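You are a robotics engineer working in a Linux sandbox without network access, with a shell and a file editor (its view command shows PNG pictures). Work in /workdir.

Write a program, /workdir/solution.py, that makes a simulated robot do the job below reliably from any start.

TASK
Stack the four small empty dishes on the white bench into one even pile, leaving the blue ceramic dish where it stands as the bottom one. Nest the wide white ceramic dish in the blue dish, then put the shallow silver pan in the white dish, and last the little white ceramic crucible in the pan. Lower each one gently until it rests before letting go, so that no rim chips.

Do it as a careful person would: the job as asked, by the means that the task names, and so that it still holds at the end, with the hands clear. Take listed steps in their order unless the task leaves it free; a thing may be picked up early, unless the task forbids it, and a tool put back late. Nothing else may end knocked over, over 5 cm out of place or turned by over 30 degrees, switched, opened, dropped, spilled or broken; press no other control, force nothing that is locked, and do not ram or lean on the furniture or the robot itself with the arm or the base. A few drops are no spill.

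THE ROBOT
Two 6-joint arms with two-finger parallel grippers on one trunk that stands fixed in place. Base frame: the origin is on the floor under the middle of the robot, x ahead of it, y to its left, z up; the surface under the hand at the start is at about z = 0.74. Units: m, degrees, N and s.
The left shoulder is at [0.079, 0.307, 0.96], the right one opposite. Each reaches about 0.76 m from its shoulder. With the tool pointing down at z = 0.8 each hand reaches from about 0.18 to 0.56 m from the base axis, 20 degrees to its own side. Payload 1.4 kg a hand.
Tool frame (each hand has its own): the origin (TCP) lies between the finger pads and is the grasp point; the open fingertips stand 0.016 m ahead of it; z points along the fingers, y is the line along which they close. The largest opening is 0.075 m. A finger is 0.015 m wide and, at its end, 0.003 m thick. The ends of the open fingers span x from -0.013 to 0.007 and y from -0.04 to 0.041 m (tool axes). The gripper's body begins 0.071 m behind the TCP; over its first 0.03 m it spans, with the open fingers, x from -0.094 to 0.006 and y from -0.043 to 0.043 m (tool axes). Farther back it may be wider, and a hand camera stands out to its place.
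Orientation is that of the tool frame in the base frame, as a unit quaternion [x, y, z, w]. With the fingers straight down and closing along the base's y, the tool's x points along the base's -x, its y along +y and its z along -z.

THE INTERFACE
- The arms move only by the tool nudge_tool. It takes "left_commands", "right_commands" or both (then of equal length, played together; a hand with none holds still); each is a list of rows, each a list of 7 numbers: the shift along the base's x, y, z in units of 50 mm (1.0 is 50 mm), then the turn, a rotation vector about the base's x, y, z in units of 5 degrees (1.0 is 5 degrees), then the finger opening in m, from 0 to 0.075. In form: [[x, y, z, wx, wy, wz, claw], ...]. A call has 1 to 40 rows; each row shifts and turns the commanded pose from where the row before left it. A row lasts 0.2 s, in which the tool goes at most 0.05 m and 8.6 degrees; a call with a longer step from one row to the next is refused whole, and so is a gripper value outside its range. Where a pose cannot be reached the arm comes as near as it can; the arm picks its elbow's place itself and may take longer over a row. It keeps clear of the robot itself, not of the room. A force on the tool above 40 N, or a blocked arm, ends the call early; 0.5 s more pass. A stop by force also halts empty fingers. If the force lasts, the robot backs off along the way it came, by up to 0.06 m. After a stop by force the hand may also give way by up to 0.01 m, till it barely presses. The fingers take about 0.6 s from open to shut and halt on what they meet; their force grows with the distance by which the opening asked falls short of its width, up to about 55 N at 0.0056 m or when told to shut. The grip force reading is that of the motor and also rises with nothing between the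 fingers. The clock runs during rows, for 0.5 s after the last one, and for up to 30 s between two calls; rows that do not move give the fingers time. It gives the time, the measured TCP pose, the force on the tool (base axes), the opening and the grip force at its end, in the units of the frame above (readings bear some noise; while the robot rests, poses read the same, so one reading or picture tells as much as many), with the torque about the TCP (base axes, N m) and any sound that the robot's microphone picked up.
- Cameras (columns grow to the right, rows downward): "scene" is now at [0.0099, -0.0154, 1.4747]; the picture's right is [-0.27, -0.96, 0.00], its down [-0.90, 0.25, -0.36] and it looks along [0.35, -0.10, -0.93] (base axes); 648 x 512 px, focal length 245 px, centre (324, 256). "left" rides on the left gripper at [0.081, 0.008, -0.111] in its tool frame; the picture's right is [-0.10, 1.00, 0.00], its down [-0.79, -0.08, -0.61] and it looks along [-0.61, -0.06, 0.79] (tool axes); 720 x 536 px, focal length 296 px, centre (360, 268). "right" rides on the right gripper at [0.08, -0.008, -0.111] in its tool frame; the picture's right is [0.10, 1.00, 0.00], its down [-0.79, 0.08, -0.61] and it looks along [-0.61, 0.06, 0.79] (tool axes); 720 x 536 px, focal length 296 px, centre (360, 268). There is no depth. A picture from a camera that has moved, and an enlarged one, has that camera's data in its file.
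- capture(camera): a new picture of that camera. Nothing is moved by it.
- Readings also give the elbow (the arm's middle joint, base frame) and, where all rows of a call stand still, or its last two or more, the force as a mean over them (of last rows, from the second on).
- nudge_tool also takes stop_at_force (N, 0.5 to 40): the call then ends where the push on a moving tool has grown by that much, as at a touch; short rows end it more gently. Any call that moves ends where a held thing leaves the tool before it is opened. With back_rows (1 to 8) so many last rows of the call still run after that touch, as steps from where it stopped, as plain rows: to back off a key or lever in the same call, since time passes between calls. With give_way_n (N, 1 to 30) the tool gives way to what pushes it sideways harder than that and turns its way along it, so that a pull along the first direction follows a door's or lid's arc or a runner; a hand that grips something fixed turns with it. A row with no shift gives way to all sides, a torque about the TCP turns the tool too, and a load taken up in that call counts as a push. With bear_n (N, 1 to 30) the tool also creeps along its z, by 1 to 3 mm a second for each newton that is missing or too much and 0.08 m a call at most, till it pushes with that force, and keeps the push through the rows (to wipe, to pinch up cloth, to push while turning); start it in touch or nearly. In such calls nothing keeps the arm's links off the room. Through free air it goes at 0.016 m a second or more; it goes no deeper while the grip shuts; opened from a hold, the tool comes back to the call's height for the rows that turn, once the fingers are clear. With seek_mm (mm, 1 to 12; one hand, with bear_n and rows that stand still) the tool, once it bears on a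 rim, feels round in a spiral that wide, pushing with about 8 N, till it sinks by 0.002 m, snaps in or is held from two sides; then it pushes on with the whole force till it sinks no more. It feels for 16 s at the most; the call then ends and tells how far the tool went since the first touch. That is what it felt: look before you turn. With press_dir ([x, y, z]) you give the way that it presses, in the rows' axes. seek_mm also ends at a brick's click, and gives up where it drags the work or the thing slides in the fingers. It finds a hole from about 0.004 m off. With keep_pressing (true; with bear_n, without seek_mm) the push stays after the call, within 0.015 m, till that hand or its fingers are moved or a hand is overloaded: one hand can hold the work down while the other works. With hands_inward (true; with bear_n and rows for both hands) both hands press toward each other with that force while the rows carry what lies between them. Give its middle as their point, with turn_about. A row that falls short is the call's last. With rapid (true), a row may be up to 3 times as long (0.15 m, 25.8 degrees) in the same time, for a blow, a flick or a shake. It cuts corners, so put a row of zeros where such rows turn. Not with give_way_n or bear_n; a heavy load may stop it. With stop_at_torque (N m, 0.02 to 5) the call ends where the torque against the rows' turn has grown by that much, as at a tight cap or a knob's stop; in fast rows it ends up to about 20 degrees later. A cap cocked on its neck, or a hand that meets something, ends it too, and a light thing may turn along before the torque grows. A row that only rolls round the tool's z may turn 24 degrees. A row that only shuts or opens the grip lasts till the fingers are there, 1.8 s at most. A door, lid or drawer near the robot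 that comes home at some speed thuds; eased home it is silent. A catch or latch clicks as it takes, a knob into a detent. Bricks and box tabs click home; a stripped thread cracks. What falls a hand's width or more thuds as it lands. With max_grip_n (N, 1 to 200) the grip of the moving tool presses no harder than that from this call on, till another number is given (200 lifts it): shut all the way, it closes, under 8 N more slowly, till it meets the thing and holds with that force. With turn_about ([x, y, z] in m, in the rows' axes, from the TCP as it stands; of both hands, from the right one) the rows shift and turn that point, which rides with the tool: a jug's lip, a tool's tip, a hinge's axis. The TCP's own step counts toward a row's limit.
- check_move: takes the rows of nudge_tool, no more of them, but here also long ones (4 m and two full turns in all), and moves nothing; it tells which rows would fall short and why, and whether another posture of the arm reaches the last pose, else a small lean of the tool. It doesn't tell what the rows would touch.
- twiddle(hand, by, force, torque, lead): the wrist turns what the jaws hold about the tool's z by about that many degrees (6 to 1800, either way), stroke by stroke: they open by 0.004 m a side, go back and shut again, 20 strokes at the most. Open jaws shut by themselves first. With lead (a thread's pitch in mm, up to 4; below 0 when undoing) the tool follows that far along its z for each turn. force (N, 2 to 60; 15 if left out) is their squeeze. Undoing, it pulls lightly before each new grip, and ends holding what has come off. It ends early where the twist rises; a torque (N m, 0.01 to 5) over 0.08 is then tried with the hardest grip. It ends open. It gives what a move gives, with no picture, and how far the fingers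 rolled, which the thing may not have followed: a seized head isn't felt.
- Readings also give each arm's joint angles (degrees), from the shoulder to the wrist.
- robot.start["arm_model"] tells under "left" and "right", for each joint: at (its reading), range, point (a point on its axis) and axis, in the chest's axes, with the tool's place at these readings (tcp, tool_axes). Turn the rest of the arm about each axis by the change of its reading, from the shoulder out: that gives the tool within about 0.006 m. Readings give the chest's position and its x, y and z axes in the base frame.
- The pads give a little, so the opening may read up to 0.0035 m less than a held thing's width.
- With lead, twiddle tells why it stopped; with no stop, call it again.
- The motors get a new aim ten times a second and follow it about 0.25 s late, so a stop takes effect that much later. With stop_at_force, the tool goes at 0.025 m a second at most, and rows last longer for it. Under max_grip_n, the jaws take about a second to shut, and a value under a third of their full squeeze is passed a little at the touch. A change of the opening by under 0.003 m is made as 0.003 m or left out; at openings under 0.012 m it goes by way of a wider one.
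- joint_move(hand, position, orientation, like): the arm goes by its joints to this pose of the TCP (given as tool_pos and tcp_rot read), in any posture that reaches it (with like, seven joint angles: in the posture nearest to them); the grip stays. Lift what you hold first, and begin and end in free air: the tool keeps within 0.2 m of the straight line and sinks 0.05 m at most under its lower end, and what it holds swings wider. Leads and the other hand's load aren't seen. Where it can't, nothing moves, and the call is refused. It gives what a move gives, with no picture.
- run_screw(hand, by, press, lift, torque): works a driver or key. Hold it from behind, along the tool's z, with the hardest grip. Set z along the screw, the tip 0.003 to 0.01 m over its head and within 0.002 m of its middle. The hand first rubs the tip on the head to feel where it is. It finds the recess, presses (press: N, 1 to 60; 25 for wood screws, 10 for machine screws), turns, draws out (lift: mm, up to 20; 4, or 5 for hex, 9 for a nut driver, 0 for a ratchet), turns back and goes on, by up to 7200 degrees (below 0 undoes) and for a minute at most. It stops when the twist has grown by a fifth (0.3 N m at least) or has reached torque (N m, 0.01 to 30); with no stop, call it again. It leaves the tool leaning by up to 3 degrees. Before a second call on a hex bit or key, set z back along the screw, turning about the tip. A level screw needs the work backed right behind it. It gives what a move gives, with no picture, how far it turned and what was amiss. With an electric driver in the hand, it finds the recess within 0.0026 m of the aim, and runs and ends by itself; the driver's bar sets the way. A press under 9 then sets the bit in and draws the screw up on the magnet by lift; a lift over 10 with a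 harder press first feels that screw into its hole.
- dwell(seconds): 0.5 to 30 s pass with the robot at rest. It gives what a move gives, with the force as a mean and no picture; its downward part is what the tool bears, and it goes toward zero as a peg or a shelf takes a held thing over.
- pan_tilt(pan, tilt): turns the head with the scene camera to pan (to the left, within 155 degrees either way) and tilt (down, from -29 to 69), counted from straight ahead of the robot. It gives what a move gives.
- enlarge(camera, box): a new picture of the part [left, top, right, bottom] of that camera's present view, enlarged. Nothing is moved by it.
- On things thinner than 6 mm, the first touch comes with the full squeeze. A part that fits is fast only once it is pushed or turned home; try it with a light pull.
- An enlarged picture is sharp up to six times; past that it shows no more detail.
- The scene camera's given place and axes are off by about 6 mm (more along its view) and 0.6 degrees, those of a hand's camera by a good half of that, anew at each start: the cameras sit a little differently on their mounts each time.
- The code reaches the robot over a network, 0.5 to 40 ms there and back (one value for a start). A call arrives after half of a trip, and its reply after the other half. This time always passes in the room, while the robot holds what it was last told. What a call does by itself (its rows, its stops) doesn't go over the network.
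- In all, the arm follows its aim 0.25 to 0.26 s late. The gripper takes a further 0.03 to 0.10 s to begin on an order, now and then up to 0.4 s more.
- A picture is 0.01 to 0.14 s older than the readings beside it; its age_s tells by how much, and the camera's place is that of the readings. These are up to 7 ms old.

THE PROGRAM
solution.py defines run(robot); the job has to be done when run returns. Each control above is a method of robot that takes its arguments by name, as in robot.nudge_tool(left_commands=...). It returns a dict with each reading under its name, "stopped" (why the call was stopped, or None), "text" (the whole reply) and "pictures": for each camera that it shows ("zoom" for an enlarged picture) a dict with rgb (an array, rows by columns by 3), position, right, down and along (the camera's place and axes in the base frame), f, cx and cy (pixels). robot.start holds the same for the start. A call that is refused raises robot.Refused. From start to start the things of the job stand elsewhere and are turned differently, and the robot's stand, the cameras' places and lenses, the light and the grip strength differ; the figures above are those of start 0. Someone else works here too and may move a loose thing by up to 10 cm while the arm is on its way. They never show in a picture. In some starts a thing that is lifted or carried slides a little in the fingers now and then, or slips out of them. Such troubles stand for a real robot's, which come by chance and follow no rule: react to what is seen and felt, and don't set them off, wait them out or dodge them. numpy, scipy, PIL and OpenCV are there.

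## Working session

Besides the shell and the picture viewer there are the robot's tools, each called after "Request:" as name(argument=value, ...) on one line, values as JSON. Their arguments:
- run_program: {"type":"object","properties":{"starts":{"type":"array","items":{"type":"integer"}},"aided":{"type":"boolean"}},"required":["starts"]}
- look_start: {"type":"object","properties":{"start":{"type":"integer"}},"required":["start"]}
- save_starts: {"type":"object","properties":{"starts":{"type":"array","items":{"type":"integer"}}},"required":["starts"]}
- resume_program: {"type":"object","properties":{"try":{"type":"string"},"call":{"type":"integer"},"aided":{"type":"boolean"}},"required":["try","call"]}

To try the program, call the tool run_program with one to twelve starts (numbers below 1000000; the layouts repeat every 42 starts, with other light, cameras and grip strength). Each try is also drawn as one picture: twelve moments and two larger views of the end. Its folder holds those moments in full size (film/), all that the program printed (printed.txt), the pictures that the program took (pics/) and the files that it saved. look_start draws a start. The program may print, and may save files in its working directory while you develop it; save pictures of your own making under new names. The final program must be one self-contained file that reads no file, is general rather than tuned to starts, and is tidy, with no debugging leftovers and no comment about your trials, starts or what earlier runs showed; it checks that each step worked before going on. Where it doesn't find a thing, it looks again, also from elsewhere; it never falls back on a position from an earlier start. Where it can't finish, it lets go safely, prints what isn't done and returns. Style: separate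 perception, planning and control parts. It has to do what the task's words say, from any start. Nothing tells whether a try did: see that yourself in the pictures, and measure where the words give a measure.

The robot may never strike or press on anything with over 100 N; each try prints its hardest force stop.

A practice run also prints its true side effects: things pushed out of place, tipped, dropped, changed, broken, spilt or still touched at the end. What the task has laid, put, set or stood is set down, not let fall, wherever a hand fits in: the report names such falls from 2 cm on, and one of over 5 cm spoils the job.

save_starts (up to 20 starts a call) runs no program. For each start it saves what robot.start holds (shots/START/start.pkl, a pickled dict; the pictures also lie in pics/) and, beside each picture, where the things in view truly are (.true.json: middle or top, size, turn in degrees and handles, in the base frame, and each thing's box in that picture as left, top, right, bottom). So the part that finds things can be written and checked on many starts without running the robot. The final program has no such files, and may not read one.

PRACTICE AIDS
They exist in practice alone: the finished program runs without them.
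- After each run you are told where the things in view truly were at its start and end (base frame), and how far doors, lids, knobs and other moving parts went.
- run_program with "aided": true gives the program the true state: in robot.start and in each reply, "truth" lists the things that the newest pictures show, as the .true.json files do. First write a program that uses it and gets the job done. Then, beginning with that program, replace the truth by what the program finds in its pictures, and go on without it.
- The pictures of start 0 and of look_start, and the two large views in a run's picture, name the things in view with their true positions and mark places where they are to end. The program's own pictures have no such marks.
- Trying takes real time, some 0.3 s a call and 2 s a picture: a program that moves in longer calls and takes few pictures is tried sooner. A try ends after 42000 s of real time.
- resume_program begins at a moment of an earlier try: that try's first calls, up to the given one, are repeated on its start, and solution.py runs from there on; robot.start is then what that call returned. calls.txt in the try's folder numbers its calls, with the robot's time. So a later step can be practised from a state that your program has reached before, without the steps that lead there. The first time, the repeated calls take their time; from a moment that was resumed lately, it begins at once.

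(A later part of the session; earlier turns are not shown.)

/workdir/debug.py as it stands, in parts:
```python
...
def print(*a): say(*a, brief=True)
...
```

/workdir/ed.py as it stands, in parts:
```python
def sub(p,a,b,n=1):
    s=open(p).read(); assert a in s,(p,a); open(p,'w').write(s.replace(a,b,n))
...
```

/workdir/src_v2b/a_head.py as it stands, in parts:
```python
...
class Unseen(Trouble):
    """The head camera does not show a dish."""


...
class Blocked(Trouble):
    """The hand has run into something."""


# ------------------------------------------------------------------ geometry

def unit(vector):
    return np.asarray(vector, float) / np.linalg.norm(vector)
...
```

```bash
cd /workdir && cat src/e_ctl.py
```

```text
# ------------------------------------------------------------------- control

class Link:
    """The robot's controls and its newest readings."""

    def __init__(self, robot):
        self.robot, self.readings = robot, robot.start

    def call(self, name, **arguments):
        try:
            reply = getattr(self.robot, name)(**arguments)
        except self.robot.Refused as refusal:
            raise Trouble(f'{name} was refused: {refusal}') from None
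        if 'left_tool_pos' in reply:
            self.readings = reply
        return reply

    def enlarge(self, camera, box):
        return View(self.call('enlarge', camera=camera, box=box)['pictures']['zoom'])


class Arm:
    """One soft arm with its gripper and camera.

    A joint only follows once its aim leads by more than its friction, it rests a
    little off its aim, and it sags under a load; all three are made up for. The read
    pose of the hand is off by some degrees and millimetres; level and rise correct its
    turn and its height, and are taken from dishes that are known to stand flat.
    """
    STIFFNESS = np.array([80.0, 80.0, 80.0, 10.0, 10.0, 10.0])
    FRICTION = np.radians([0.2, 0.72, 0.36, 0.3, 0.24, 0.25])
    LEAST_STEP = np.radians([0.07, 0.07, 0.1, 0.15, 0.2, 0.3])
    LOST = np.radians(3.5)  # a joint that is farther from its aim than this no longer has that aim
    SWING = np.radians(4)   # the most that a big joint turns in a row; faster links run on through their play
    DOWN = np.diag([-1.0, 1.0, -1.0])

    def __init__(self, link, side):
        start = link.readings
        self.link, self.side = link, side
        self.body = Kinematics(start['arm_model'][side], np.array(start['chest position']))
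        self.home = np.array([0.2, 0.45 if side == 'left' else -0.45, 1.0])
        self.level, self.rise = np.eye(3), 0.0
        self.offset = np.zeros(6)
        self.opening = min(self.read('width'), 0.075)
        self.grip = None
        self.aim = self.sent = self.joints()
        place, turn = self.pose()
        self.lens = View(start['pictures'][side])
        self.lens.eye, self.lens.axes = (self.lens.eye - place) @ turn, self.lens.axes @ turn
        self.calibrated = False

    def read(self, name):
        return self.link.readings[f'{self.side}_{name}']

    def joints(self):
        """The joint angles, sharpened by the finer reading of the tool's place."""
        angles = np.radians(self.read('joint angles'))[self.body.real]
        place, _, jacobian = self.body.forward(angles)
        rows = jacobian[:3]
        return angles + rows.T @ np.linalg.solve(rows @ rows.T + 0.01 * np.eye(3), self.read('tool_pos') - place)

    def pose(self):
        return self.read('tool_pos') + self.rise * UP, self.level @ Rotation.from_quat(self.read('tcp_rot')).as_matrix()

    def as_read(self, place, turn):
        return place - self.rise * UP, self.level.T @ turn

    def holding(self):
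        return self.grip.dish.carried_by(*self.pose())

    def pose_for(self, goal, azimuth):
        """The pose that puts the held dish at the goal, tipped toward the robot if the reach calls for it."""
        for lean in np.radians([0, 3, 6, 10, 14]):
            place, turn = self.grip.pose(goal.tipped(turn_by(lean * np.cross(heading(azimuth), UP))), azimuth)
            if self.body.slack([self.as_read(place, turn)]) > np.radians(12):
                break
        return place, turn

    def block_ahead(self):
        """The room just beyond the body of the hand, where something must be if the hand has run into a fixture."""
        place, turn = self.pose()
        hand = place + hand_points(self.opening) @ turn.T
        low, high = hand.min(0), hand.max(0)
        return Block(np.array([high[0] - 0.01, low[1], place[2] + 0.04]), np.array([1.0, high[1], place[2] + 0.15]))

    def _sag(self, angles):
        if self.grip is None:
            return 0.0
        _, turn, jacobian = self.body.forward(angles)
        lift = self.grip.dish.shape.load * UP
        return jacobian.T @ np.r_[lift, np.cross(turn @ self.grip.dish.centre, lift)] / self.STIFFNESS

    def _resume_here(self):
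        """Take it that the arm's command is where the arm now is."""
        self.aim = self.joints()
        self.sent = self.aim + self._sag(self.aim)

    def _play(self, path, **options):
        rows, sent = [], [self.sent, *(angles + self._sag(angles) for angles in path)]
        poses = [self.body.forward(angles)[:2] for angles in sent]
        for (start, turned), (place, turn), swing in zip(poses, poses[1:], np.abs(np.diff(sent, axis=0))):
            twist = np.degrees(turn_vector(turn @ turned.T))
            count = int(max(np.linalg.norm(place - start) / 0.048, np.linalg.norm(twist) / 8.4,
                            swing[:3].max() / self.SWING)) + 1
            rows += [np.r_[(place - start) / 0.05 / count, twist / 5 / count, self.opening].tolist()] * count
        for first in range(0, len(rows), 40):
            reply = self.link.call('nudge_tool', **{f'{self.side}_commands': rows[first:first + 40]}, **options)
            if reply['stopped']:
                self._resume_here()
                kind = Dropped if 'held thing' in reply['stopped'] else Blocked
                raise kind(f'the {self.side} arm stopped: {reply["stopped"]}')
        self.aim, self.sent = path[-1], sent[-1]

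    def travel(self, poses, step=0.03):
        """Go through the poses along straight lines, to within a centimetre or so."""
        path = self.body.route(self.aim, [self.as_read(*pose) for pose in poses], step)
        if path is None:
            raise Trouble(f'a way is out of reach of the {self.side} arm')
        self._play(path)
        if np.abs(self.aim - self.joints()).max() > self.LOST:
            self.offset = np.zeros(6)
            self._resume_here()

    def creep(self, place, turn, step=0.01, learn=True):
        """Make a short move from where the arm has got to, leading each joint by its friction."""
        now = self.joints()
        goal = self.body.solve(*self.as_read(place, turn), now)
        if goal is None:
            raise Trouble(f'a pose is out of reach of the {self.side} arm')
        change = goal - now
        moving = np.abs(change) > self.LEAST_STEP
        first = np.where(moving, now + self.offset + np.sign(change) * self.FRICTION, self.aim)
        count = int(max(np.linalg.norm(place - self.pose()[0]) / step, np.abs(change).max() / 0.06)) + 1
        self._play([first + moving * change * share for share in np.linspace(0, 1, count + 1)])
        if learn:
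            self.offset = np.clip(self.offset + 0.5 * moving * (goal - self.joints()), -0.04, 0.04)

    def settle(self, place, turn, within=0.0012, step=0.01, may_touch=False):
        """Creep until the hand is there. Where it may touch something, it tries less hard and learns nothing."""
        offset = self.offset
        for attempt in range(2 if may_touch else 3):
            self.creep(place, turn, step)
            miss = np.linalg.norm(self.pose()[0] - place)
            if miss < within or (attempt and miss > 0.015):
                break
        if may_touch or miss > 0.015:
            self.offset = offset
        if miss > 0.015:
            raise Blocked(f'something holds up the {self.side} hand')

    def shift(self, by, step=0.005):
        place, turn = self.pose()
        self.creep(place + by, turn, step, learn=False)

    def set_fingers(self, opening, rows=4, **options):
        self.opening = opening
        self._play([self.aim] * rows, **options)

    def relax(self):
        """Neither press nor carry any more."""
        self.grip = None
        self._play([self.joints() + self.offset] * 2)

    def go_home(self):
        self.level, self.rise = np.eye(3), 0.0
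        place, turn = self.pose()
        if np.linalg.norm(place - self.home) < 0.03:
            return
        gate = self.body.gate(place)
        way_out = [(place - 0.035 * turn[:, 2], turn), (gate, turn)] if place[2] < gate[2] else []
        if self.body.route(self.aim, [*way_out, (self.home, self.DOWN)], 0.03):
            self.travel([*way_out, (self.home, self.DOWN)])
            return
        angles = self.body.solve(self.home, self.DOWN, self.body.rest)
        like = np.zeros(len(self.read('joint angles')))
        like[self.body.real] = np.degrees(angles)
        self.link.call('joint_move', hand=self.side, position=self.home.tolist(), like=like.tolist(),
                       orientation=Rotation.from_matrix(self.DOWN).as_quat().tolist())
        self.aim = self.sent = angles

    def view(self, points):
        """An enlarged picture of these points from the hand camera, with the fingers marked as in the way."""
        place, turn = self.pose()
        view = self.link.enlarge(self.side, self.lens.box_around((points - place) @ turn, 12))
        view.eye, view.axes = place + turn @ self.lens.eye, self.lens.axes @ turn.T
        recess = 0.007 if self.grip and not self.grip.dish.shape.flare else 0.0  # a rim shows in front of the pads
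        view.block(place + gripper_parts(self.read('width') + recess) @ turn.T)
        return view

    def look_over_bench(self, aside):
        """A picture of this hand's half of the bench from high over its front edge."""
        self.opening = 0.02
        place = np.array([0.32, np.sign(self.home[1]) * aside, BENCH + 0.22])
        self.travel([(place, turn_by(np.radians([0, -10, 0])) @ self.DOWN)])
        return self.view(np.array([[x, place[1] + y, BENCH] for x in (0.3, 0.7) for y in (-0.35, 0.35)]))

    def level_by(self, dish, known):
        """Correct the hand's pose so that the dish stands flat and as high as the known one; gives it as it then is."""
        place, correction = self.pose()[0], turn_onto(dish.axis, UP)
        centre = place + correction @ (dish.centre - place)
        self.level, self.rise = correction @ self.level, self.rise + known.centre[2] - centre[2]
        return replace(dish, centre=np.r_[centre[:2], known.centre[2]], axis=UP)

    def pose_before(self, spot):
        """A pose in which the camera sees the fingertips against this spot."""
        out = unit((spot - self.body.pivots[0]) * [1, 1, 0])
        turn = frame(UP, out) @ turn_by(np.radians([0, -15, 0])) @ self.DOWN
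        return spot - turn @ (TIP + 0.11 * unit(TIP - self.lens.eye)), turn

    def calibrate(self, spot):
        """Find where the camera sits from the fingertips, seen against a clear spot of the bench."""
        place, turn = self.pose_before(spot)
        self.opening = 0.06
        self.travel([(self.body.gate(place), turn), (place, turn)])
        sightings = []
        for opening in (0.06, 0.02):
            self.set_fingers(opening)
            place, turn = self.pose()
            view = self.view(place + (TIP + [[0, -0.05, 0.015], [0, 0.05, -0.03]]) @ turn.T)
            sightings.append((self.read('width'), find_fingertips(view, place, turn, self.read('width'))))
        sightings = [sighting for sighting in sightings if sighting[1] is not None]
        eye = eye_from_fingertips(sightings) if sightings else None
        if eye is not None and np.linalg.norm(eye - self.lens.eye) < 0.012:
            self.lens.eye, self.calibrated = eye, True


class Job:
    ROUNDS = 16

    def __init__(self, robot):
        self.link = Link(robot)
        self.arms = {side: Arm(self.link, side) for side in ('left', 'right')}
        self.bodies = {side: arm.body for side, arm in self.arms.items()}
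        self.mishaps = []
        self.felt = {shape: [] for shape in PILE}  # what the hand has run into at work on each dish
        self.placed = ()  # the dishes that the next survey should show in the pile
        self.fallen = False  # whether the next dish may have fallen onto the pile
        self.pan_centred = False
        self.survey = None

    def run(self):
        widely = False
        for attempt in range(self.ROUNDS + 1):
            try:
                self.look_around(attempt, widely)
                if len(self.survey.pile) == len(PILE) or attempt == self.ROUNDS:
                    break
                self.advance(PILE[len(self.survey.pile)])
                widely = False
            except Trouble as trouble:
                print(f'Looking again: {trouble}.')
                widely = isinstance(trouble, Unseen)
                self.fallen = not self.fallen if widely else self.fallen or isinstance(trouble, Dropped)
        stacked = len(self.survey.pile) if self.survey else 1
        missing = ', '.join(shape.name for shape in PILE[stacked:])
        print(f'Not done, not in the pile: {missing}.' if missing else 'The four dishes are in one even pile.')

    def look_around(self, attempt, widely):
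        """Take the hands out of the way and survey the bench.

        A search turns the head farther. The hand cameras help in it, and where glare washes out the head's picture.
        """
        for arm in self.arms.values():
            arm.go_home()
        self.link.call('pan_tilt', pan=(0, 1, -1)[attempt % 3] * (15 if widely else 6), tilt=48 if widely else 55)
        wide = View(self.link.call('capture', camera='scene')['pictures']['scene'])
        pile = self.survey.pile[:2] if self.survey and self.fallen else []
        patch = np.array([[x, y, BENCH] for x in (0.3, 0.72) for y in (-0.27, 0.27)])
        close_ups = [self.link.enlarge('scene', wide.box_around(patch + [0, y, 0], 0))
                     for y in (0.42, 0, -0.42, *(dish.centre[1] for dish in pile[:1]))]
        hand_views = []
        if widely or colour_of_bench(wide).mean() > 250:
            for arm in self.arms.values():
                hand_views += [arm.look_over_bench(aside - attempt % 2 * 0.1) for aside in (0.35, 0.15)]
                arm.go_home()
        self.survey = Survey(wide, close_ups, hand_views, pile)

    def advance(self, shape):
        """Take the next dish into the pile, or hand it over by way of the bench."""
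        doubted, self.placed = shape in self.placed, ()
        if doubted or shape not in self.survey.loose:
            raise Unseen(f'the {shape.name} does not show {"in the pile" if doubted else "anywhere"}')
        if self.survey.over_pile(self.survey.loose[shape]) and len(self.survey.dishes()) < len(PILE):
            raise Unseen(f'another dish may lie in the {shape.name}')
        if shape is CRUCIBLE and (not self.pan_centred or self.survey.pile[-1].leans()):
            return self.tidy_pan()
        self.survey.blocks += self.felt[shape]
        plan = plan_transfer(self.bodies, self.survey, shape, self.mishaps)
        arm = self.arms[plan.side]
        self.calibrate(arm)
        origin = None
        try:
            origin = self.reach_for(arm, plan)
            self.take(arm, plan, origin)
            self.fallen = False
            if plan.base is None:
                return self.put_on_bench(arm, plan.goal, plan.put_from)
            base = self.put_in_pile(arm, plan)
            self.placed = PILE[:PILE.index(shape) + 1]
            if shape is PAN:
                self.centre_pan(arm, base)
                self.pan_centred = True
        except Trouble as trouble:
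            self.mishaps.append(plan)
            if isinstance(trouble, Blocked):
                self.felt[shape].append(arm.block_ahead())
            if origin:
                self.give_up(arm, plan, origin)
            raise

    def tidy_pan(self):
        """Go to a pan that is in the white dish but has not been centred there, and centre it."""
        self.pan_centred, self.fallen = True, False
        base = replace(self.survey.pile[1], shape=NEST)
        seat = base.seat_for(PAN)
        plan = max(transfers(self.bodies, seat, seat, self.survey), key=lambda way: way.merit, default=None)
        if plan:
            arm = self.arms[plan.side]
            self.calibrate(arm)
            self.hover(arm, plan, PAN.let_go_by)
            self.centre_pan(arm, self.sight(arm, base, 0.036))

    def calibrate(self, arm):
        """Calibrate the hand's camera over an open spot near its shoulder; try other spots if that fails."""
        spots, room = self.survey.free_spots(0.05)
        if arm.calibrated or not len(spots):
            return
        gaps = [self.survey.fixture_gap(place + hand_points(0.06) @ turn.T)
                for place, turn in map(arm.pose_before, spots)]
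        stretch = apart(spots, arm.body.pivots[0] + [0.42, 0, 0])
        cost = stretch - 5 * np.minimum(room, 0.09) - 20 * np.minimum(gaps, 0.045)
        for _ in range(3):
            spot = spots[cost.argmin()]
            arm.calibrate(spot)
            if arm.calibrated:
                return
            cost += apart(spots, spot) < 0.08

    @staticmethod
    def sight(arm, guess, span):
        """Measure a loose dish with the hand camera."""
        view = arm.view(np.r_[guess.bounds(span), [arm.pose()[0]]])
        dish = (search if span > 0.02 else locate)(view, guess, span)
        seen = dish.likely() if np.linalg.norm(dish.centre - guess.centre) < 0.008 else dish.sure()
        if not seen or angle_between(dish.axis, guess.axis) > np.radians(15):
            raise Trouble(f'the {guess.shape.name} is not where it was')
        return dish if guess.tilt() else arm.level_by(dish, guess)

    @staticmethod
    def sight_held(arm, around=(), others=(), anew=False):
        """Measure how the dish sits in the fingers; gives the picture, which also shows the points around."""
        place, turn = arm.pose()
        view = arm.view(np.array([*arm.holding().bounds(0.015), place, *around]))
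        held = refind(view, arm.holding(), turn[:, 1]) if anew else recheck(view, arm.holding(), others)
        if not held.likely():
            raise Dropped(f'the {held.shape.name} is not in the fingers')
        arm.grip = replace(arm.grip, dish=held.seen_from(place, turn))
        view.block([held.bounds(0)])
        return view

    def find_base(self, arm, guess):
        base = search(self.sight_held(arm, guess.bounds(0.035), anew=True), guess, 0.035)
        if not base.sure():
            raise Trouble('the pile is not where it was')
        return arm.level_by(base, guess)

    def follow_base(self, arm, before):
        base = follow(self.sight_held(arm, before.bounds(0.012), [before.moved(0.002 * UP)]), before)
        if not base.likely():
            raise Trouble('the pile is lost from sight')
        return arm.level_by(base, before)

    @staticmethod
    def sight_pan(arm, base):
        """Measure the pile and the pan that lies in it."""
        view = arm.view(np.r_[base.bounds(0.012), [arm.pose()[0]]])
        base = follow(view, base)
        pan = pan_in(view, base)
        if not (base.likely() and pan.likely()):
            raise Trouble('the pan does not show in the pile')
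        return base, pan

    @staticmethod
    def hover(arm, plan, opening):
        """Bring the hand high over the dish, turned as for the grip."""
        place, turn = plan.grip.pose(plan.dish, plan.take_from)
        arm.opening, above = opening, plan.grip.raised(HOVER, place, turn)
        arm.travel([(arm.body.gate(place), turn), above])
        if np.linalg.norm(arm.pose()[0] - above[0]) > 0.025:
            raise Blocked(f'the hand does not get over the {plan.dish.shape.name}')

    def reach_for(self, arm, plan):
        """Bring the open fingers close to the dish, looking on the way; gives the dish as the hand sees it."""
        shape = plan.dish.shape
        self.hover(arm, plan, shape.open_to)
        dish = self.sight(arm, plan.dish, 0.036)
        for _ in range(4):
            place, turn = plan.grip.pose(dish, plan.take_from)
            arm.settle(place - (shape.grip_depth + 0.018) * turn[:, 2], turn, 0.003)
            before, dish = dish, self.sight(arm, dish, 0.012)
            if apart(before.centre, dish.centre) < 0.005:
                return dish
        raise Trouble(f'the {shape.name} does not keep still')

    def take(self, arm, plan, dish):
        """Put the fingers round the dish or its wall, close them, and lift it a little."""
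        shape = dish.shape
        entry = np.array([0, 0, -0.0025]) + 0.0015 * plan.grip.outward if shape.flare else np.zeros(3)
        for _ in range(5):
            place, turn = plan.grip.pose(dish, plan.take_from)
            arm.settle(place + turn @ entry, turn, 0.002, 0.006, may_touch=True)
            dish = self.sight(arm, dish, 0.008)
            place, turn = arm.pose()
            miss = (plan.grip.pose(dish, plan.take_from)[0] - place) @ turn + entry
            if (np.abs(miss[:2]) < [0.005, 0.0035]).all() and -0.005 < miss[2] < 0.0015 + 0.05 * shape.grip_depth:
                break
            if miss[2] > 0.003:
                arm.settle(place + turn @ (miss - [0, 0, miss[2] + 0.006]), turn, 0.002, may_touch=True)
        else:
            raise Blocked(f'the fingers do not get round the {shape.name}')
        if shape.flare:
            arm.opening = 0.012
            arm.settle(place + turn @ (miss - entry), turn, 0.003, 0.001, may_touch=True)
        arm.set_fingers(0.0, 7, max_grip_n=shape.squeeze)
        arm.grip = replace(plan.grip, dish=dish.seen_from(*arm.pose()))
        arm.settle(*plan.grip.raised(CLEAR, *arm.pose()), 0.005, 0.005)
        self.sight_held(arm, anew=True)

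    def carry(self, arm, end, azimuth):
        way = carry_way(self.survey, arm.grip, arm.holding(), arm.grip.azimuth(arm.pose()[1]), end, azimuth)
        arm.travel([arm.pose_for(*stage) for stage in way], 0.021)

    def put_on_bench(self, arm, goal, azimuth):
        self.carry(arm, goal.moved(CLEAR * UP), azimuth)
        arm.settle(*arm.pose_for(goal.moved(CLEAR * UP), azimuth), 0.003)
        self.lower(arm, goal, azimuth, 0.018)
        self.release(arm, goal.shape)

    def put_in_pile(self, arm, plan):
        """Centre the dish over the pile by sight, let it down till it rests there, and let go."""
        shape, base, azimuth = plan.dish.shape, plan.base, plan.put_from
        depth, aside = plan.goal.centre[2] - base.centre[2], shape.aside * heading(azimuth)

        def over_base(height):
            return Dish(shape, base.centre + height * UP + aside, UP)

        off_camera = -arm.grip.pose(plan.goal, azimuth)[1][:, 0] * [0.025, 0.025, 0] * bool(shape.flare)
        self.carry(arm, over_base(shape.height + SKIM).moved(off_camera), azimuth)
        base = self.find_base(arm, base)
        for height, within in ((shape.height + SKIM, 0.005), (shape.height + 0.008, 0.002), (depth + 0.013, 0.002)):
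            for _ in range(3):
                arm.settle(*arm.pose_for(over_base(height), azimuth), 0.6 * within, 0.005, height < shape.height)
                base = self.follow_base(arm, base)
                held = arm.holding()
                if apart(held.sole(), over_base(height).sole()) < within and held.tilt() < shape.askew / 2:
                    break
        allowance = np.zeros(3)
        for tolerance in np.array([0.0028, 0.0035, 0.0045, 0.007]) + shape.aside / 2:
            self.lower(arm, over_base(depth).moved(allowance), azimuth, 0.003)
            base = self.follow_base(arm, base)
            held = arm.holding()
            miss = held.sole() - over_base(depth).sole()
            if np.hypot(*miss[:2]) < tolerance and miss[2] < 0.0028 + tolerance / 4 and held.tilt() < shape.askew:
                self.release(arm, shape)
                return base
            allowance = np.clip(allowance - 0.5 * miss * [1, 1, 0], -0.004, 0.004)
            arm.shift(0.008 * UP)
            arm.settle(*arm.pose_for(over_base(depth + 0.013).moved(allowance), azimuth), may_touch=True)
            base = self.follow_base(arm, base)
        raise Blocked(f'the {shape.name} does not go down into its seat')

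    def centre_pan(self, arm, base):
        """Slide the pan to the middle with the fingertips; the outer finger had no room to set it down there."""
        turn = arm.pose()[1]
        base, pan = self.sight_pan(arm, base)
        if apart(base.centre, pan.centre) < 0.003:
            return
        way, rim = unit((base.centre - pan.centre) * [1, 1, 0]), base.seat_for(PAN).centre[2]
        for height in (0.008, -0.005):
            tips = np.r_[pan.centre[:2], rim + height] + 0.026 * way
            arm.settle(tips - turn @ TIP_MID, turn, 0.002, 0.006, height < 0)
            base, pan = self.sight_pan(arm, base)
        for _ in range(6):
            miss, tips = base.centre - pan.centre, arm.pose()[0] + turn @ TIP_MID
            if miss @ way < 0.0015:
                break
            arm.shift(np.r_[miss[:2], base.seat_for(PAN).centre[2] - 0.005 - tips[2]], 0.002)
            base, pan = self.sight_pan(arm, base)
        arm.shift(0.02 * UP - 0.012 * way)

    @staticmethod
    def lower(arm, goal, azimuth, doubt):
        """Let the dish down in small steps until the hand no longer follows; the goal's height is known to doubt.

        A soft arm that bears on something slides outward, so the steps below the goal go inward as well.
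        """
        step, outward = min(0.003, doubt / 2), unit((goal.centre - arm.body.pivots[0]) * [1, 1, 0])
        stalls = 0
        for height in (doubt + 0.004, *np.arange(doubt, -doubt - 0.008, -step)):
            before = arm.holding().sole()[2]
            shift = height * UP + 0.8 * np.clip(height, -0.003, 0) * outward
            arm.creep(*arm.pose_for(goal.moved(shift), azimuth), 0.002, learn=False)
            above = arm.holding().sole()[2] - goal.sole()[2]
            stalls = stalls + 1 if before - arm.holding().sole()[2] < step / 2 else 0
            expected = above < 0.002 and doubt < 0.005
            if stalls >= (1 if expected else 2) and above - height > (0.002 if expected else 0.004):
                return
        raise Trouble(f'the {goal.shape.name} does not come to rest')

    @staticmethod
    def release(arm, shape):
        """Open the fingers, if they are shut, by just enough, and draw them back along their length."""
        if arm.opening == 0:
            width = arm.read('width')
            with suppress(Trouble):
                arm.relax()
            for more in (0, 0.004, 0.008):
                arm.set_fingers(min(width + shape.let_go_by + more, 0.075), 5)
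                if arm.read('grip_force') < 2:
                    break
        arm.shift(-0.035 * arm.pose()[1][:, 2], 0.004)

    def give_up(self, arm, plan, origin):
        """Free the hand: what it has lifted is set down where it came from, else on a free spot, else right below."""
        shape, spots = origin.shape, self.survey.free_spots(origin.shape.radius + 0.02, but=origin.shape)[0]
        spots = [standing(shape, spot) for spot in spots[np.argsort(apart(spots, origin.centre - [0.1, 0, 0]))[:1]]]
        for goal in (*([] if self.survey.over_pile(plan.dish) or origin.leans() else [origin]), *spots, None):
            if arm.grip is None or arm.read('width') < 0.0008:
                break
            with suppress(Trouble):
                if goal is None:
                    return self.put_below(arm)
                arm.shift(0.015 * UP)
                return self.put_on_bench(arm, goal, plan.take_from)
        self.release(arm, shape)

    def put_below(self, arm):
        held = arm.holding()
        doubt = (held.sole()[2] - BENCH + 0.02) / 2
        self.lower(arm, held.moved(-doubt * UP), arm.grip.azimuth(arm.pose()[1]), doubt)
        self.release(arm, held.shape)


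def run(robot):
    Job(robot).run()
```

```bash
cd /workdir && cat mkdrop.sh drop.py ed.py brief.sh && wc -l debug.py && ls runs | tail -5 && diff -r src src_v2b && echo same
```

```text
#!/bin/sh
cd /workdir; ./build.sh; sed "s/\[SHAPES\]/[$1]/; s/lo=LO/lo=$2/; s/hi=HI/hi=$3/" drop.py >> solution.py


# ---- induced drop
import random, os
DROP = dict(shapes=[SHAPES], lo=LO, hi=HI, armed=False)
rnd = random.Random(os.urandom(8))
@wrap(Job, 'carry')
def _(old, self, arm, *a):
    DROP['armed'] = arm.grip.dish.shape in DROP['shapes'] and arm
    try: old(self, arm, *a)
    finally: DROP['armed'] = False
@wrap(Link, 'call')
def _(old, self, name, **k):
    arm = DROP['armed']
    if not arm: return old(self, name, **k)
    shape = arm.grip.dish.shape; DROP['armed'] = False; DROP['shapes'].remove(shape)
    key = f'{arm.side}_commands'; rows = k[key]; n = int(len(rows) * rnd.uniform(DROP['lo'], DROP['hi'])) if DROP['lo'] >= 0 else max(len(rows) + rnd.randint(DROP['lo'], DROP['hi']), 1); rows = rows + [[0] * 6 + [rows[-1][6]]] * 2
    rows = [list(r) for r in rows[:n + 2]]
    for r in rows[n:]: r[6] = 0.075 if shape is CRUCIBLE else 0.02
    old(self, name, **{key: rows}); old(self, name, **{key: [[0] * 6 + [rows[-1][6]]] * 3})
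    r = old(self, name, **{key: [[0, 0, .3, 0, 0, 0, rows[-1][6]]] * 2 + [[0] * 7] * 4}); old(self, 'capture', camera='scene')
    say('DROP', shape.name, n, len(k[key]), tr(shape), 'blue', true_of(BLUE), brief=True)
    r['stopped'] = 'the held thing left'; return r
def sub(p,a,b,n=1):
    s=open(p).read(); assert a in s,(p,a); open(p,'w').write(s.replace(a,b,n))
def between(p,a,b,new):
    s=open(p).read(); i=s.index(a); j=s.index(b,i); open(p,'w').write(s[:i]+new+s[j:])
A,B,C,P,E=['/workdir/src/%s.py'%f for f in('a_head','b_perc','c_survey','d_plan','e_ctl')]
#!/bin/sh
# brief.sh run from to : log without creeps and survey rows
awk -v a=$2 -v b=$3 '$1>=a && $1<=b' runs/$1/log.txt | grep -v -E "$4^\s*[0-9]+     (blue|white|pan|cruci) " | sed -E 's/ +/ /g; s/\[ /[/g; s/ \]/]/g' | cut -c1-170
112 debug.py
041_start84
041_start85
041_start86
041_start87
041_start94
same
```

```bash
cd /workdir && cat debug.py
```

```text
# ---- debug wrapper
import pickle, traceback
np.set_printoptions(precision=1, suppress=True, linewidth=220)
D = dict(n=0, truth={}, log=[], job=None, lines=[], brief=[])
NAMES = {'rinsing dish': BLUE, 'etching dish': WHITE, 'weighing pan': PAN, 'crucible': CRUCIBLE}
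def say(*a, brief=False):
    line = f"{D['n']:3d} " + ' '.join(str(x) for x in a); D['lines'].append(line)
    if brief: D['brief'].append(line)
_print = print
def print(*a): say(*a, brief=True)
def draw(view, dishes):
    img = view.rgb.astype(np.uint8)[:, :, ::-1].copy()
    img[view.blocked] = img[view.blocked] // 4 * 3 + np.uint8([0, 25, 40])
    for d in dishes:
        for e, col in zip(d.shape.edges, [(0, 0, 255), (0, 160, 0), (255, 0, 255), (0, 140, 255), (255, 100, 0)]):
            _, uv, _, seen = outline(view, d, e, [o for o in dishes if o is not d], 60)
            for p in uv[seen & view.shows(uv)]:
                cv2.circle(img, tuple(np.rint(p * 16).astype(int)), 18, col, -1, cv2.LINE_AA, 4)
    return img
def tr(shape):
    shape = WHITE if shape is NEST else shape
    t = next((D['truth'].get(n) for n, s in NAMES.items() if s is shape), None)
    return '' if not t else f"T{np.array(t['centre'])*1000} foot {t['foot_top_z'][0]} tilt {t['tilt']}"
def wrap(cls, name):
    def deco(f):
        old = getattr(cls, name); setattr(cls, name, lambda *a, **k: f(old, *a, **k))
    return deco
@wrap(Link, 'call')
def _(old, self, name, **k):
    D['n'] += 1; r = old(self, name, **k)
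    for t in r.get('truth', []): D['truth'][t['name']] = t
    if r.get('stopped'): say('STOP', r['stopped'])
    D['log'].append(dict(kind='call', n=D['n'], name=name, args=k, text=r.get('text', '')[:1500] if name != 'enlarge' else ''))
    if 'ound' in r.get('text', ''): say('SOUND', [l for l in r['text'].split('\n') if 'ound' in l], brief=True)
    return r
_locate = locate
def locate(view, guess, span, others=(), lean=0.1):
    d = _locate(view, guess, span, others, lean)
    cv2.imwrite(f"f{D['n']:03d}_{d.shape.name[:3]}.jpg", draw(view, [d, *others]), [cv2.IMWRITE_JPEG_QUALITY, 88])
    D['log'].append(dict(kind='locate', n=D['n'], eye=view.eye, axes=view.axes, name=d.shape.name, guess=(guess.centre, guess.axis), span=span, lean=lean, fit=(d.centre, d.axis, d.score), others=[(o.shape.name, o.centre, o.axis) for o in others], truth={n: D['truth'].get(n) for n in NAMES}, f=view.focal, middle=view.middle, blocked=np.packbits(view.blocked)))
    say('  fit', d.shape.name[:5], f'{d.score:.2f}', d.centre * 1000, 'moved', (d.centre - guess.centre) * 1000, 'tilt', np.degrees(d.axis[:2]), tr(d.shape))
    return d
_search = search
def search(view, guess, span):
    d = _search(view, guess, span); others = (); lean = .1
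    cv2.imwrite(f"f{D['n']:03d}_{d.shape.name[:3]}.jpg", draw(view, [d]), [cv2.IMWRITE_JPEG_QUALITY, 88])
    D['log'].append(dict(kind='locate', n=D['n'], eye=view.eye, axes=view.axes, name=d.shape.name, guess=(guess.centre, guess.axis), span=span, lean=lean, fit=(d.centre, d.axis, d.score), others=[], truth={n: D['truth'].get(n) for n in NAMES}, f=view.focal, middle=view.middle, blocked=np.packbits(view.blocked)))
    say('  srch', d.shape.name[:5], f'{d.score:.2f}', d.centre * 1000, 'moved', (d.centre - guess.centre) * 1000, 'tilt', np.degrees(d.axis[:2]), tr(d.shape))
    return d
@wrap(Arm, 'creep')
def _(old, self, place, turn, *a, **k):
    q0 = self.joints(); old(self, place, turn, *a, **k); p, R = self.pose()
    D['log'].append(dict(kind='creep', n=D['n'], side=self.side, q0=q0, q=self.joints(), aim=self.aim, sent=self.sent, held=self.grip and self.grip.dish.shape.name, sag=self._sag(self.aim)))
    say('    creep z', f'{p[2]*1000:.1f}', 'err', (p - place) * 1000, np.degrees(turn_vector(R @ turn.T)), 'F', self.read('ft_force'), 'w', self.read('width'))
@wrap(Arm, 'travel')
def _(old, self, *a, **k):
    old(self, *a, **k); say('    travel lead', np.degrees(self.aim - self.joints()), 'q', np.degrees(self.joints()).round().astype(int), 'off', np.degrees(self.offset))
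@wrap(Arm, 'calibrate')
def _(old, self, spot):
    e = self.lens.eye; old(self, spot); say('calibrate', self.side, spot * 1000, self.calibrated, (self.lens.eye - e) * 1000, brief=not self.calibrated)
@wrap(Arm, 'set_fingers')
def _(old, self, *a, **k):
    old(self, *a, **k); say('  fingers', a, self.read('width'), self.read('grip_force'))
def true_of(shape):
    shape = WHITE if shape is NEST else shape
    t = next((D['truth'].get(n) for n, s in NAMES.items() if s is shape), None)
    return t and (np.array(t['centre']) + [0, 0, shape.height / 2]) * 1000
def _rel(old, self, arm, *a, **k):
    r = old(self, arm, *a, **k); g = arm.grip.dish; rel = (arm.holding().centre - r.centre) * 1000
    T = true_of(g.shape) - true_of(r.shape) if D['truth'] else None
    D['log'].append(dict(kind='rel', n=D['n'], name=g.shape.name, rel=rel, true=T))
    say('  held', g.centre * 1000, np.degrees(np.arcsin(g.axis[:2])), 'level', np.degrees(turn_vector(arm.level)), f'rel {rel} true {T}'); return r
wrap(Job, 'find_base')(_rel); wrap(Job, 'follow_base')(_rel)
_follow = follow
def follow(view, guess):
    d = _follow(view, guess)
    cv2.imwrite(f"f{D['n']:03d}_{d.shape.name[:3]}.jpg", draw(view, [d]), [cv2.IMWRITE_JPEG_QUALITY, 88])
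    say('  follow', d.shape.name[:5], f'{d.score:.2f}', 'moved', (d.centre - guess.centre) * 1000); return d
_sp = Job.sight_pan
def sight_pan(arm, base):
    b, p = _sp(arm, base); T = true_of(PAN) - true_of(WHITE) if D['truth'] else None
    say('  panlook', f'{b.score:.2f} {p.score:.2f}', 'rel', (p.centre - b.centre) * 1000, 'true', T, 'tips', (arm.pose()[0] + arm.pose()[1] @ TIP_MID - p.centre) * 1000); return b, p
Job.sight_pan = staticmethod(sight_pan)
_rl = Job.release
def release(arm, shape):
    say('RELEASE', shape.name, tr(shape)); _rl(arm, shape)
Job.release = staticmethod(release)
@wrap(Job, 'look_around')
def _(old, self, *a):
    old(self, *a); s = self.survey
    say('SURVEY pile', len(s.pile))
    for d in s.dishes(): say('   ', d.shape.name[:5], f'{d.score:.2f}', d.centre * 1000, f'{np.degrees(d.tilt()):.1f}', tr(d.shape))
_tone = tone
def tone(view, points, bc):
    c = _tone(view, points, bc); D['log'].append(dict(kind='tone', n=D['n'], at=points.reshape(-1, 3).mean(0), count=points.size // 3, c=c)); return c
_plan = plan_transfer
def plan_transfer(*a):
    p = _plan(*a); say('PLAN', p.dish.shape.name, p.side, f'{p.merit:.2f}', np.degrees(np.arcsin(p.grip.dish.axis[:2])), np.degrees([p.take_from, p.put_from]), 'RELAY %s' % (p.goal.centre * 1000) if p.base is None else '', brief=p.base is None); return p
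_run = run
def run(robot):
    try: _run(robot)
    except Exception: say(traceback.format_exc(), brief=True)
    finally:
        if D['truth']: say('END off', *(np.round((true_of(s) - true_of(BLUE))).astype(int) for s in PILE[1:]), brief=True)
        open('log.txt', 'w').write('\n'.join(D['lines']) + '\n'); pickle.dump(D['log'], open('log.pkl', 'wb')); _print('\n'.join(D['brief']))
_run2 = run
def run(robot):
    if 'left' not in robot.start.get('pictures', {}):
        robot.start['pictures'] = {s: robot.capture(camera=s)['pictures'][s] for s in ('left', 'right')}
    _run2(robot)
```

```bash
cd /workdir && PYTHONPATH=/workdir python3 - <<'EOF'
from ed import *
sub(A,'''    """The hand has run into something."""

''','''    """The hand has run into something."""


FAILURES = (Trouble, ValueError)  # a fit that has nothing to go on ends in a ValueError

''')
sub(E,'''            except Trouble as trouble:
                print(''','''            except FAILURES as trouble:
                print(''')
sub(E,'''        except Trouble as trouble:
            self.mishaps''','''        except FAILURES as trouble:
            self.mishaps''')
sub(E,'''            with suppress(Trouble):
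                if goal is None:''','''            with suppress(*FAILURES):
                if goal is None:''')
sub(A,'"""The head camera does not show a dish."""','"""The survey does not show a dish."""')
EOF
sed -n 20,42p src/a_head.py; ./mkdrop.sh "WHITE, PAN, CRUCIBLE" 0.1 0.7
```

```text
class Trouble(Exception):
    """A step did not work; the job looks again and goes on from what it sees."""


class Unseen(Trouble):
    """The survey does not show a dish."""


class Dropped(Trouble):
    """A dish has left the fingers."""


class Blocked(Trouble):
    """The hand has run into something."""


FAILURES = (Trouble, ValueError)  # a fit that has nothing to go on ends in a ValueError


# ------------------------------------------------------------------ geometry
```

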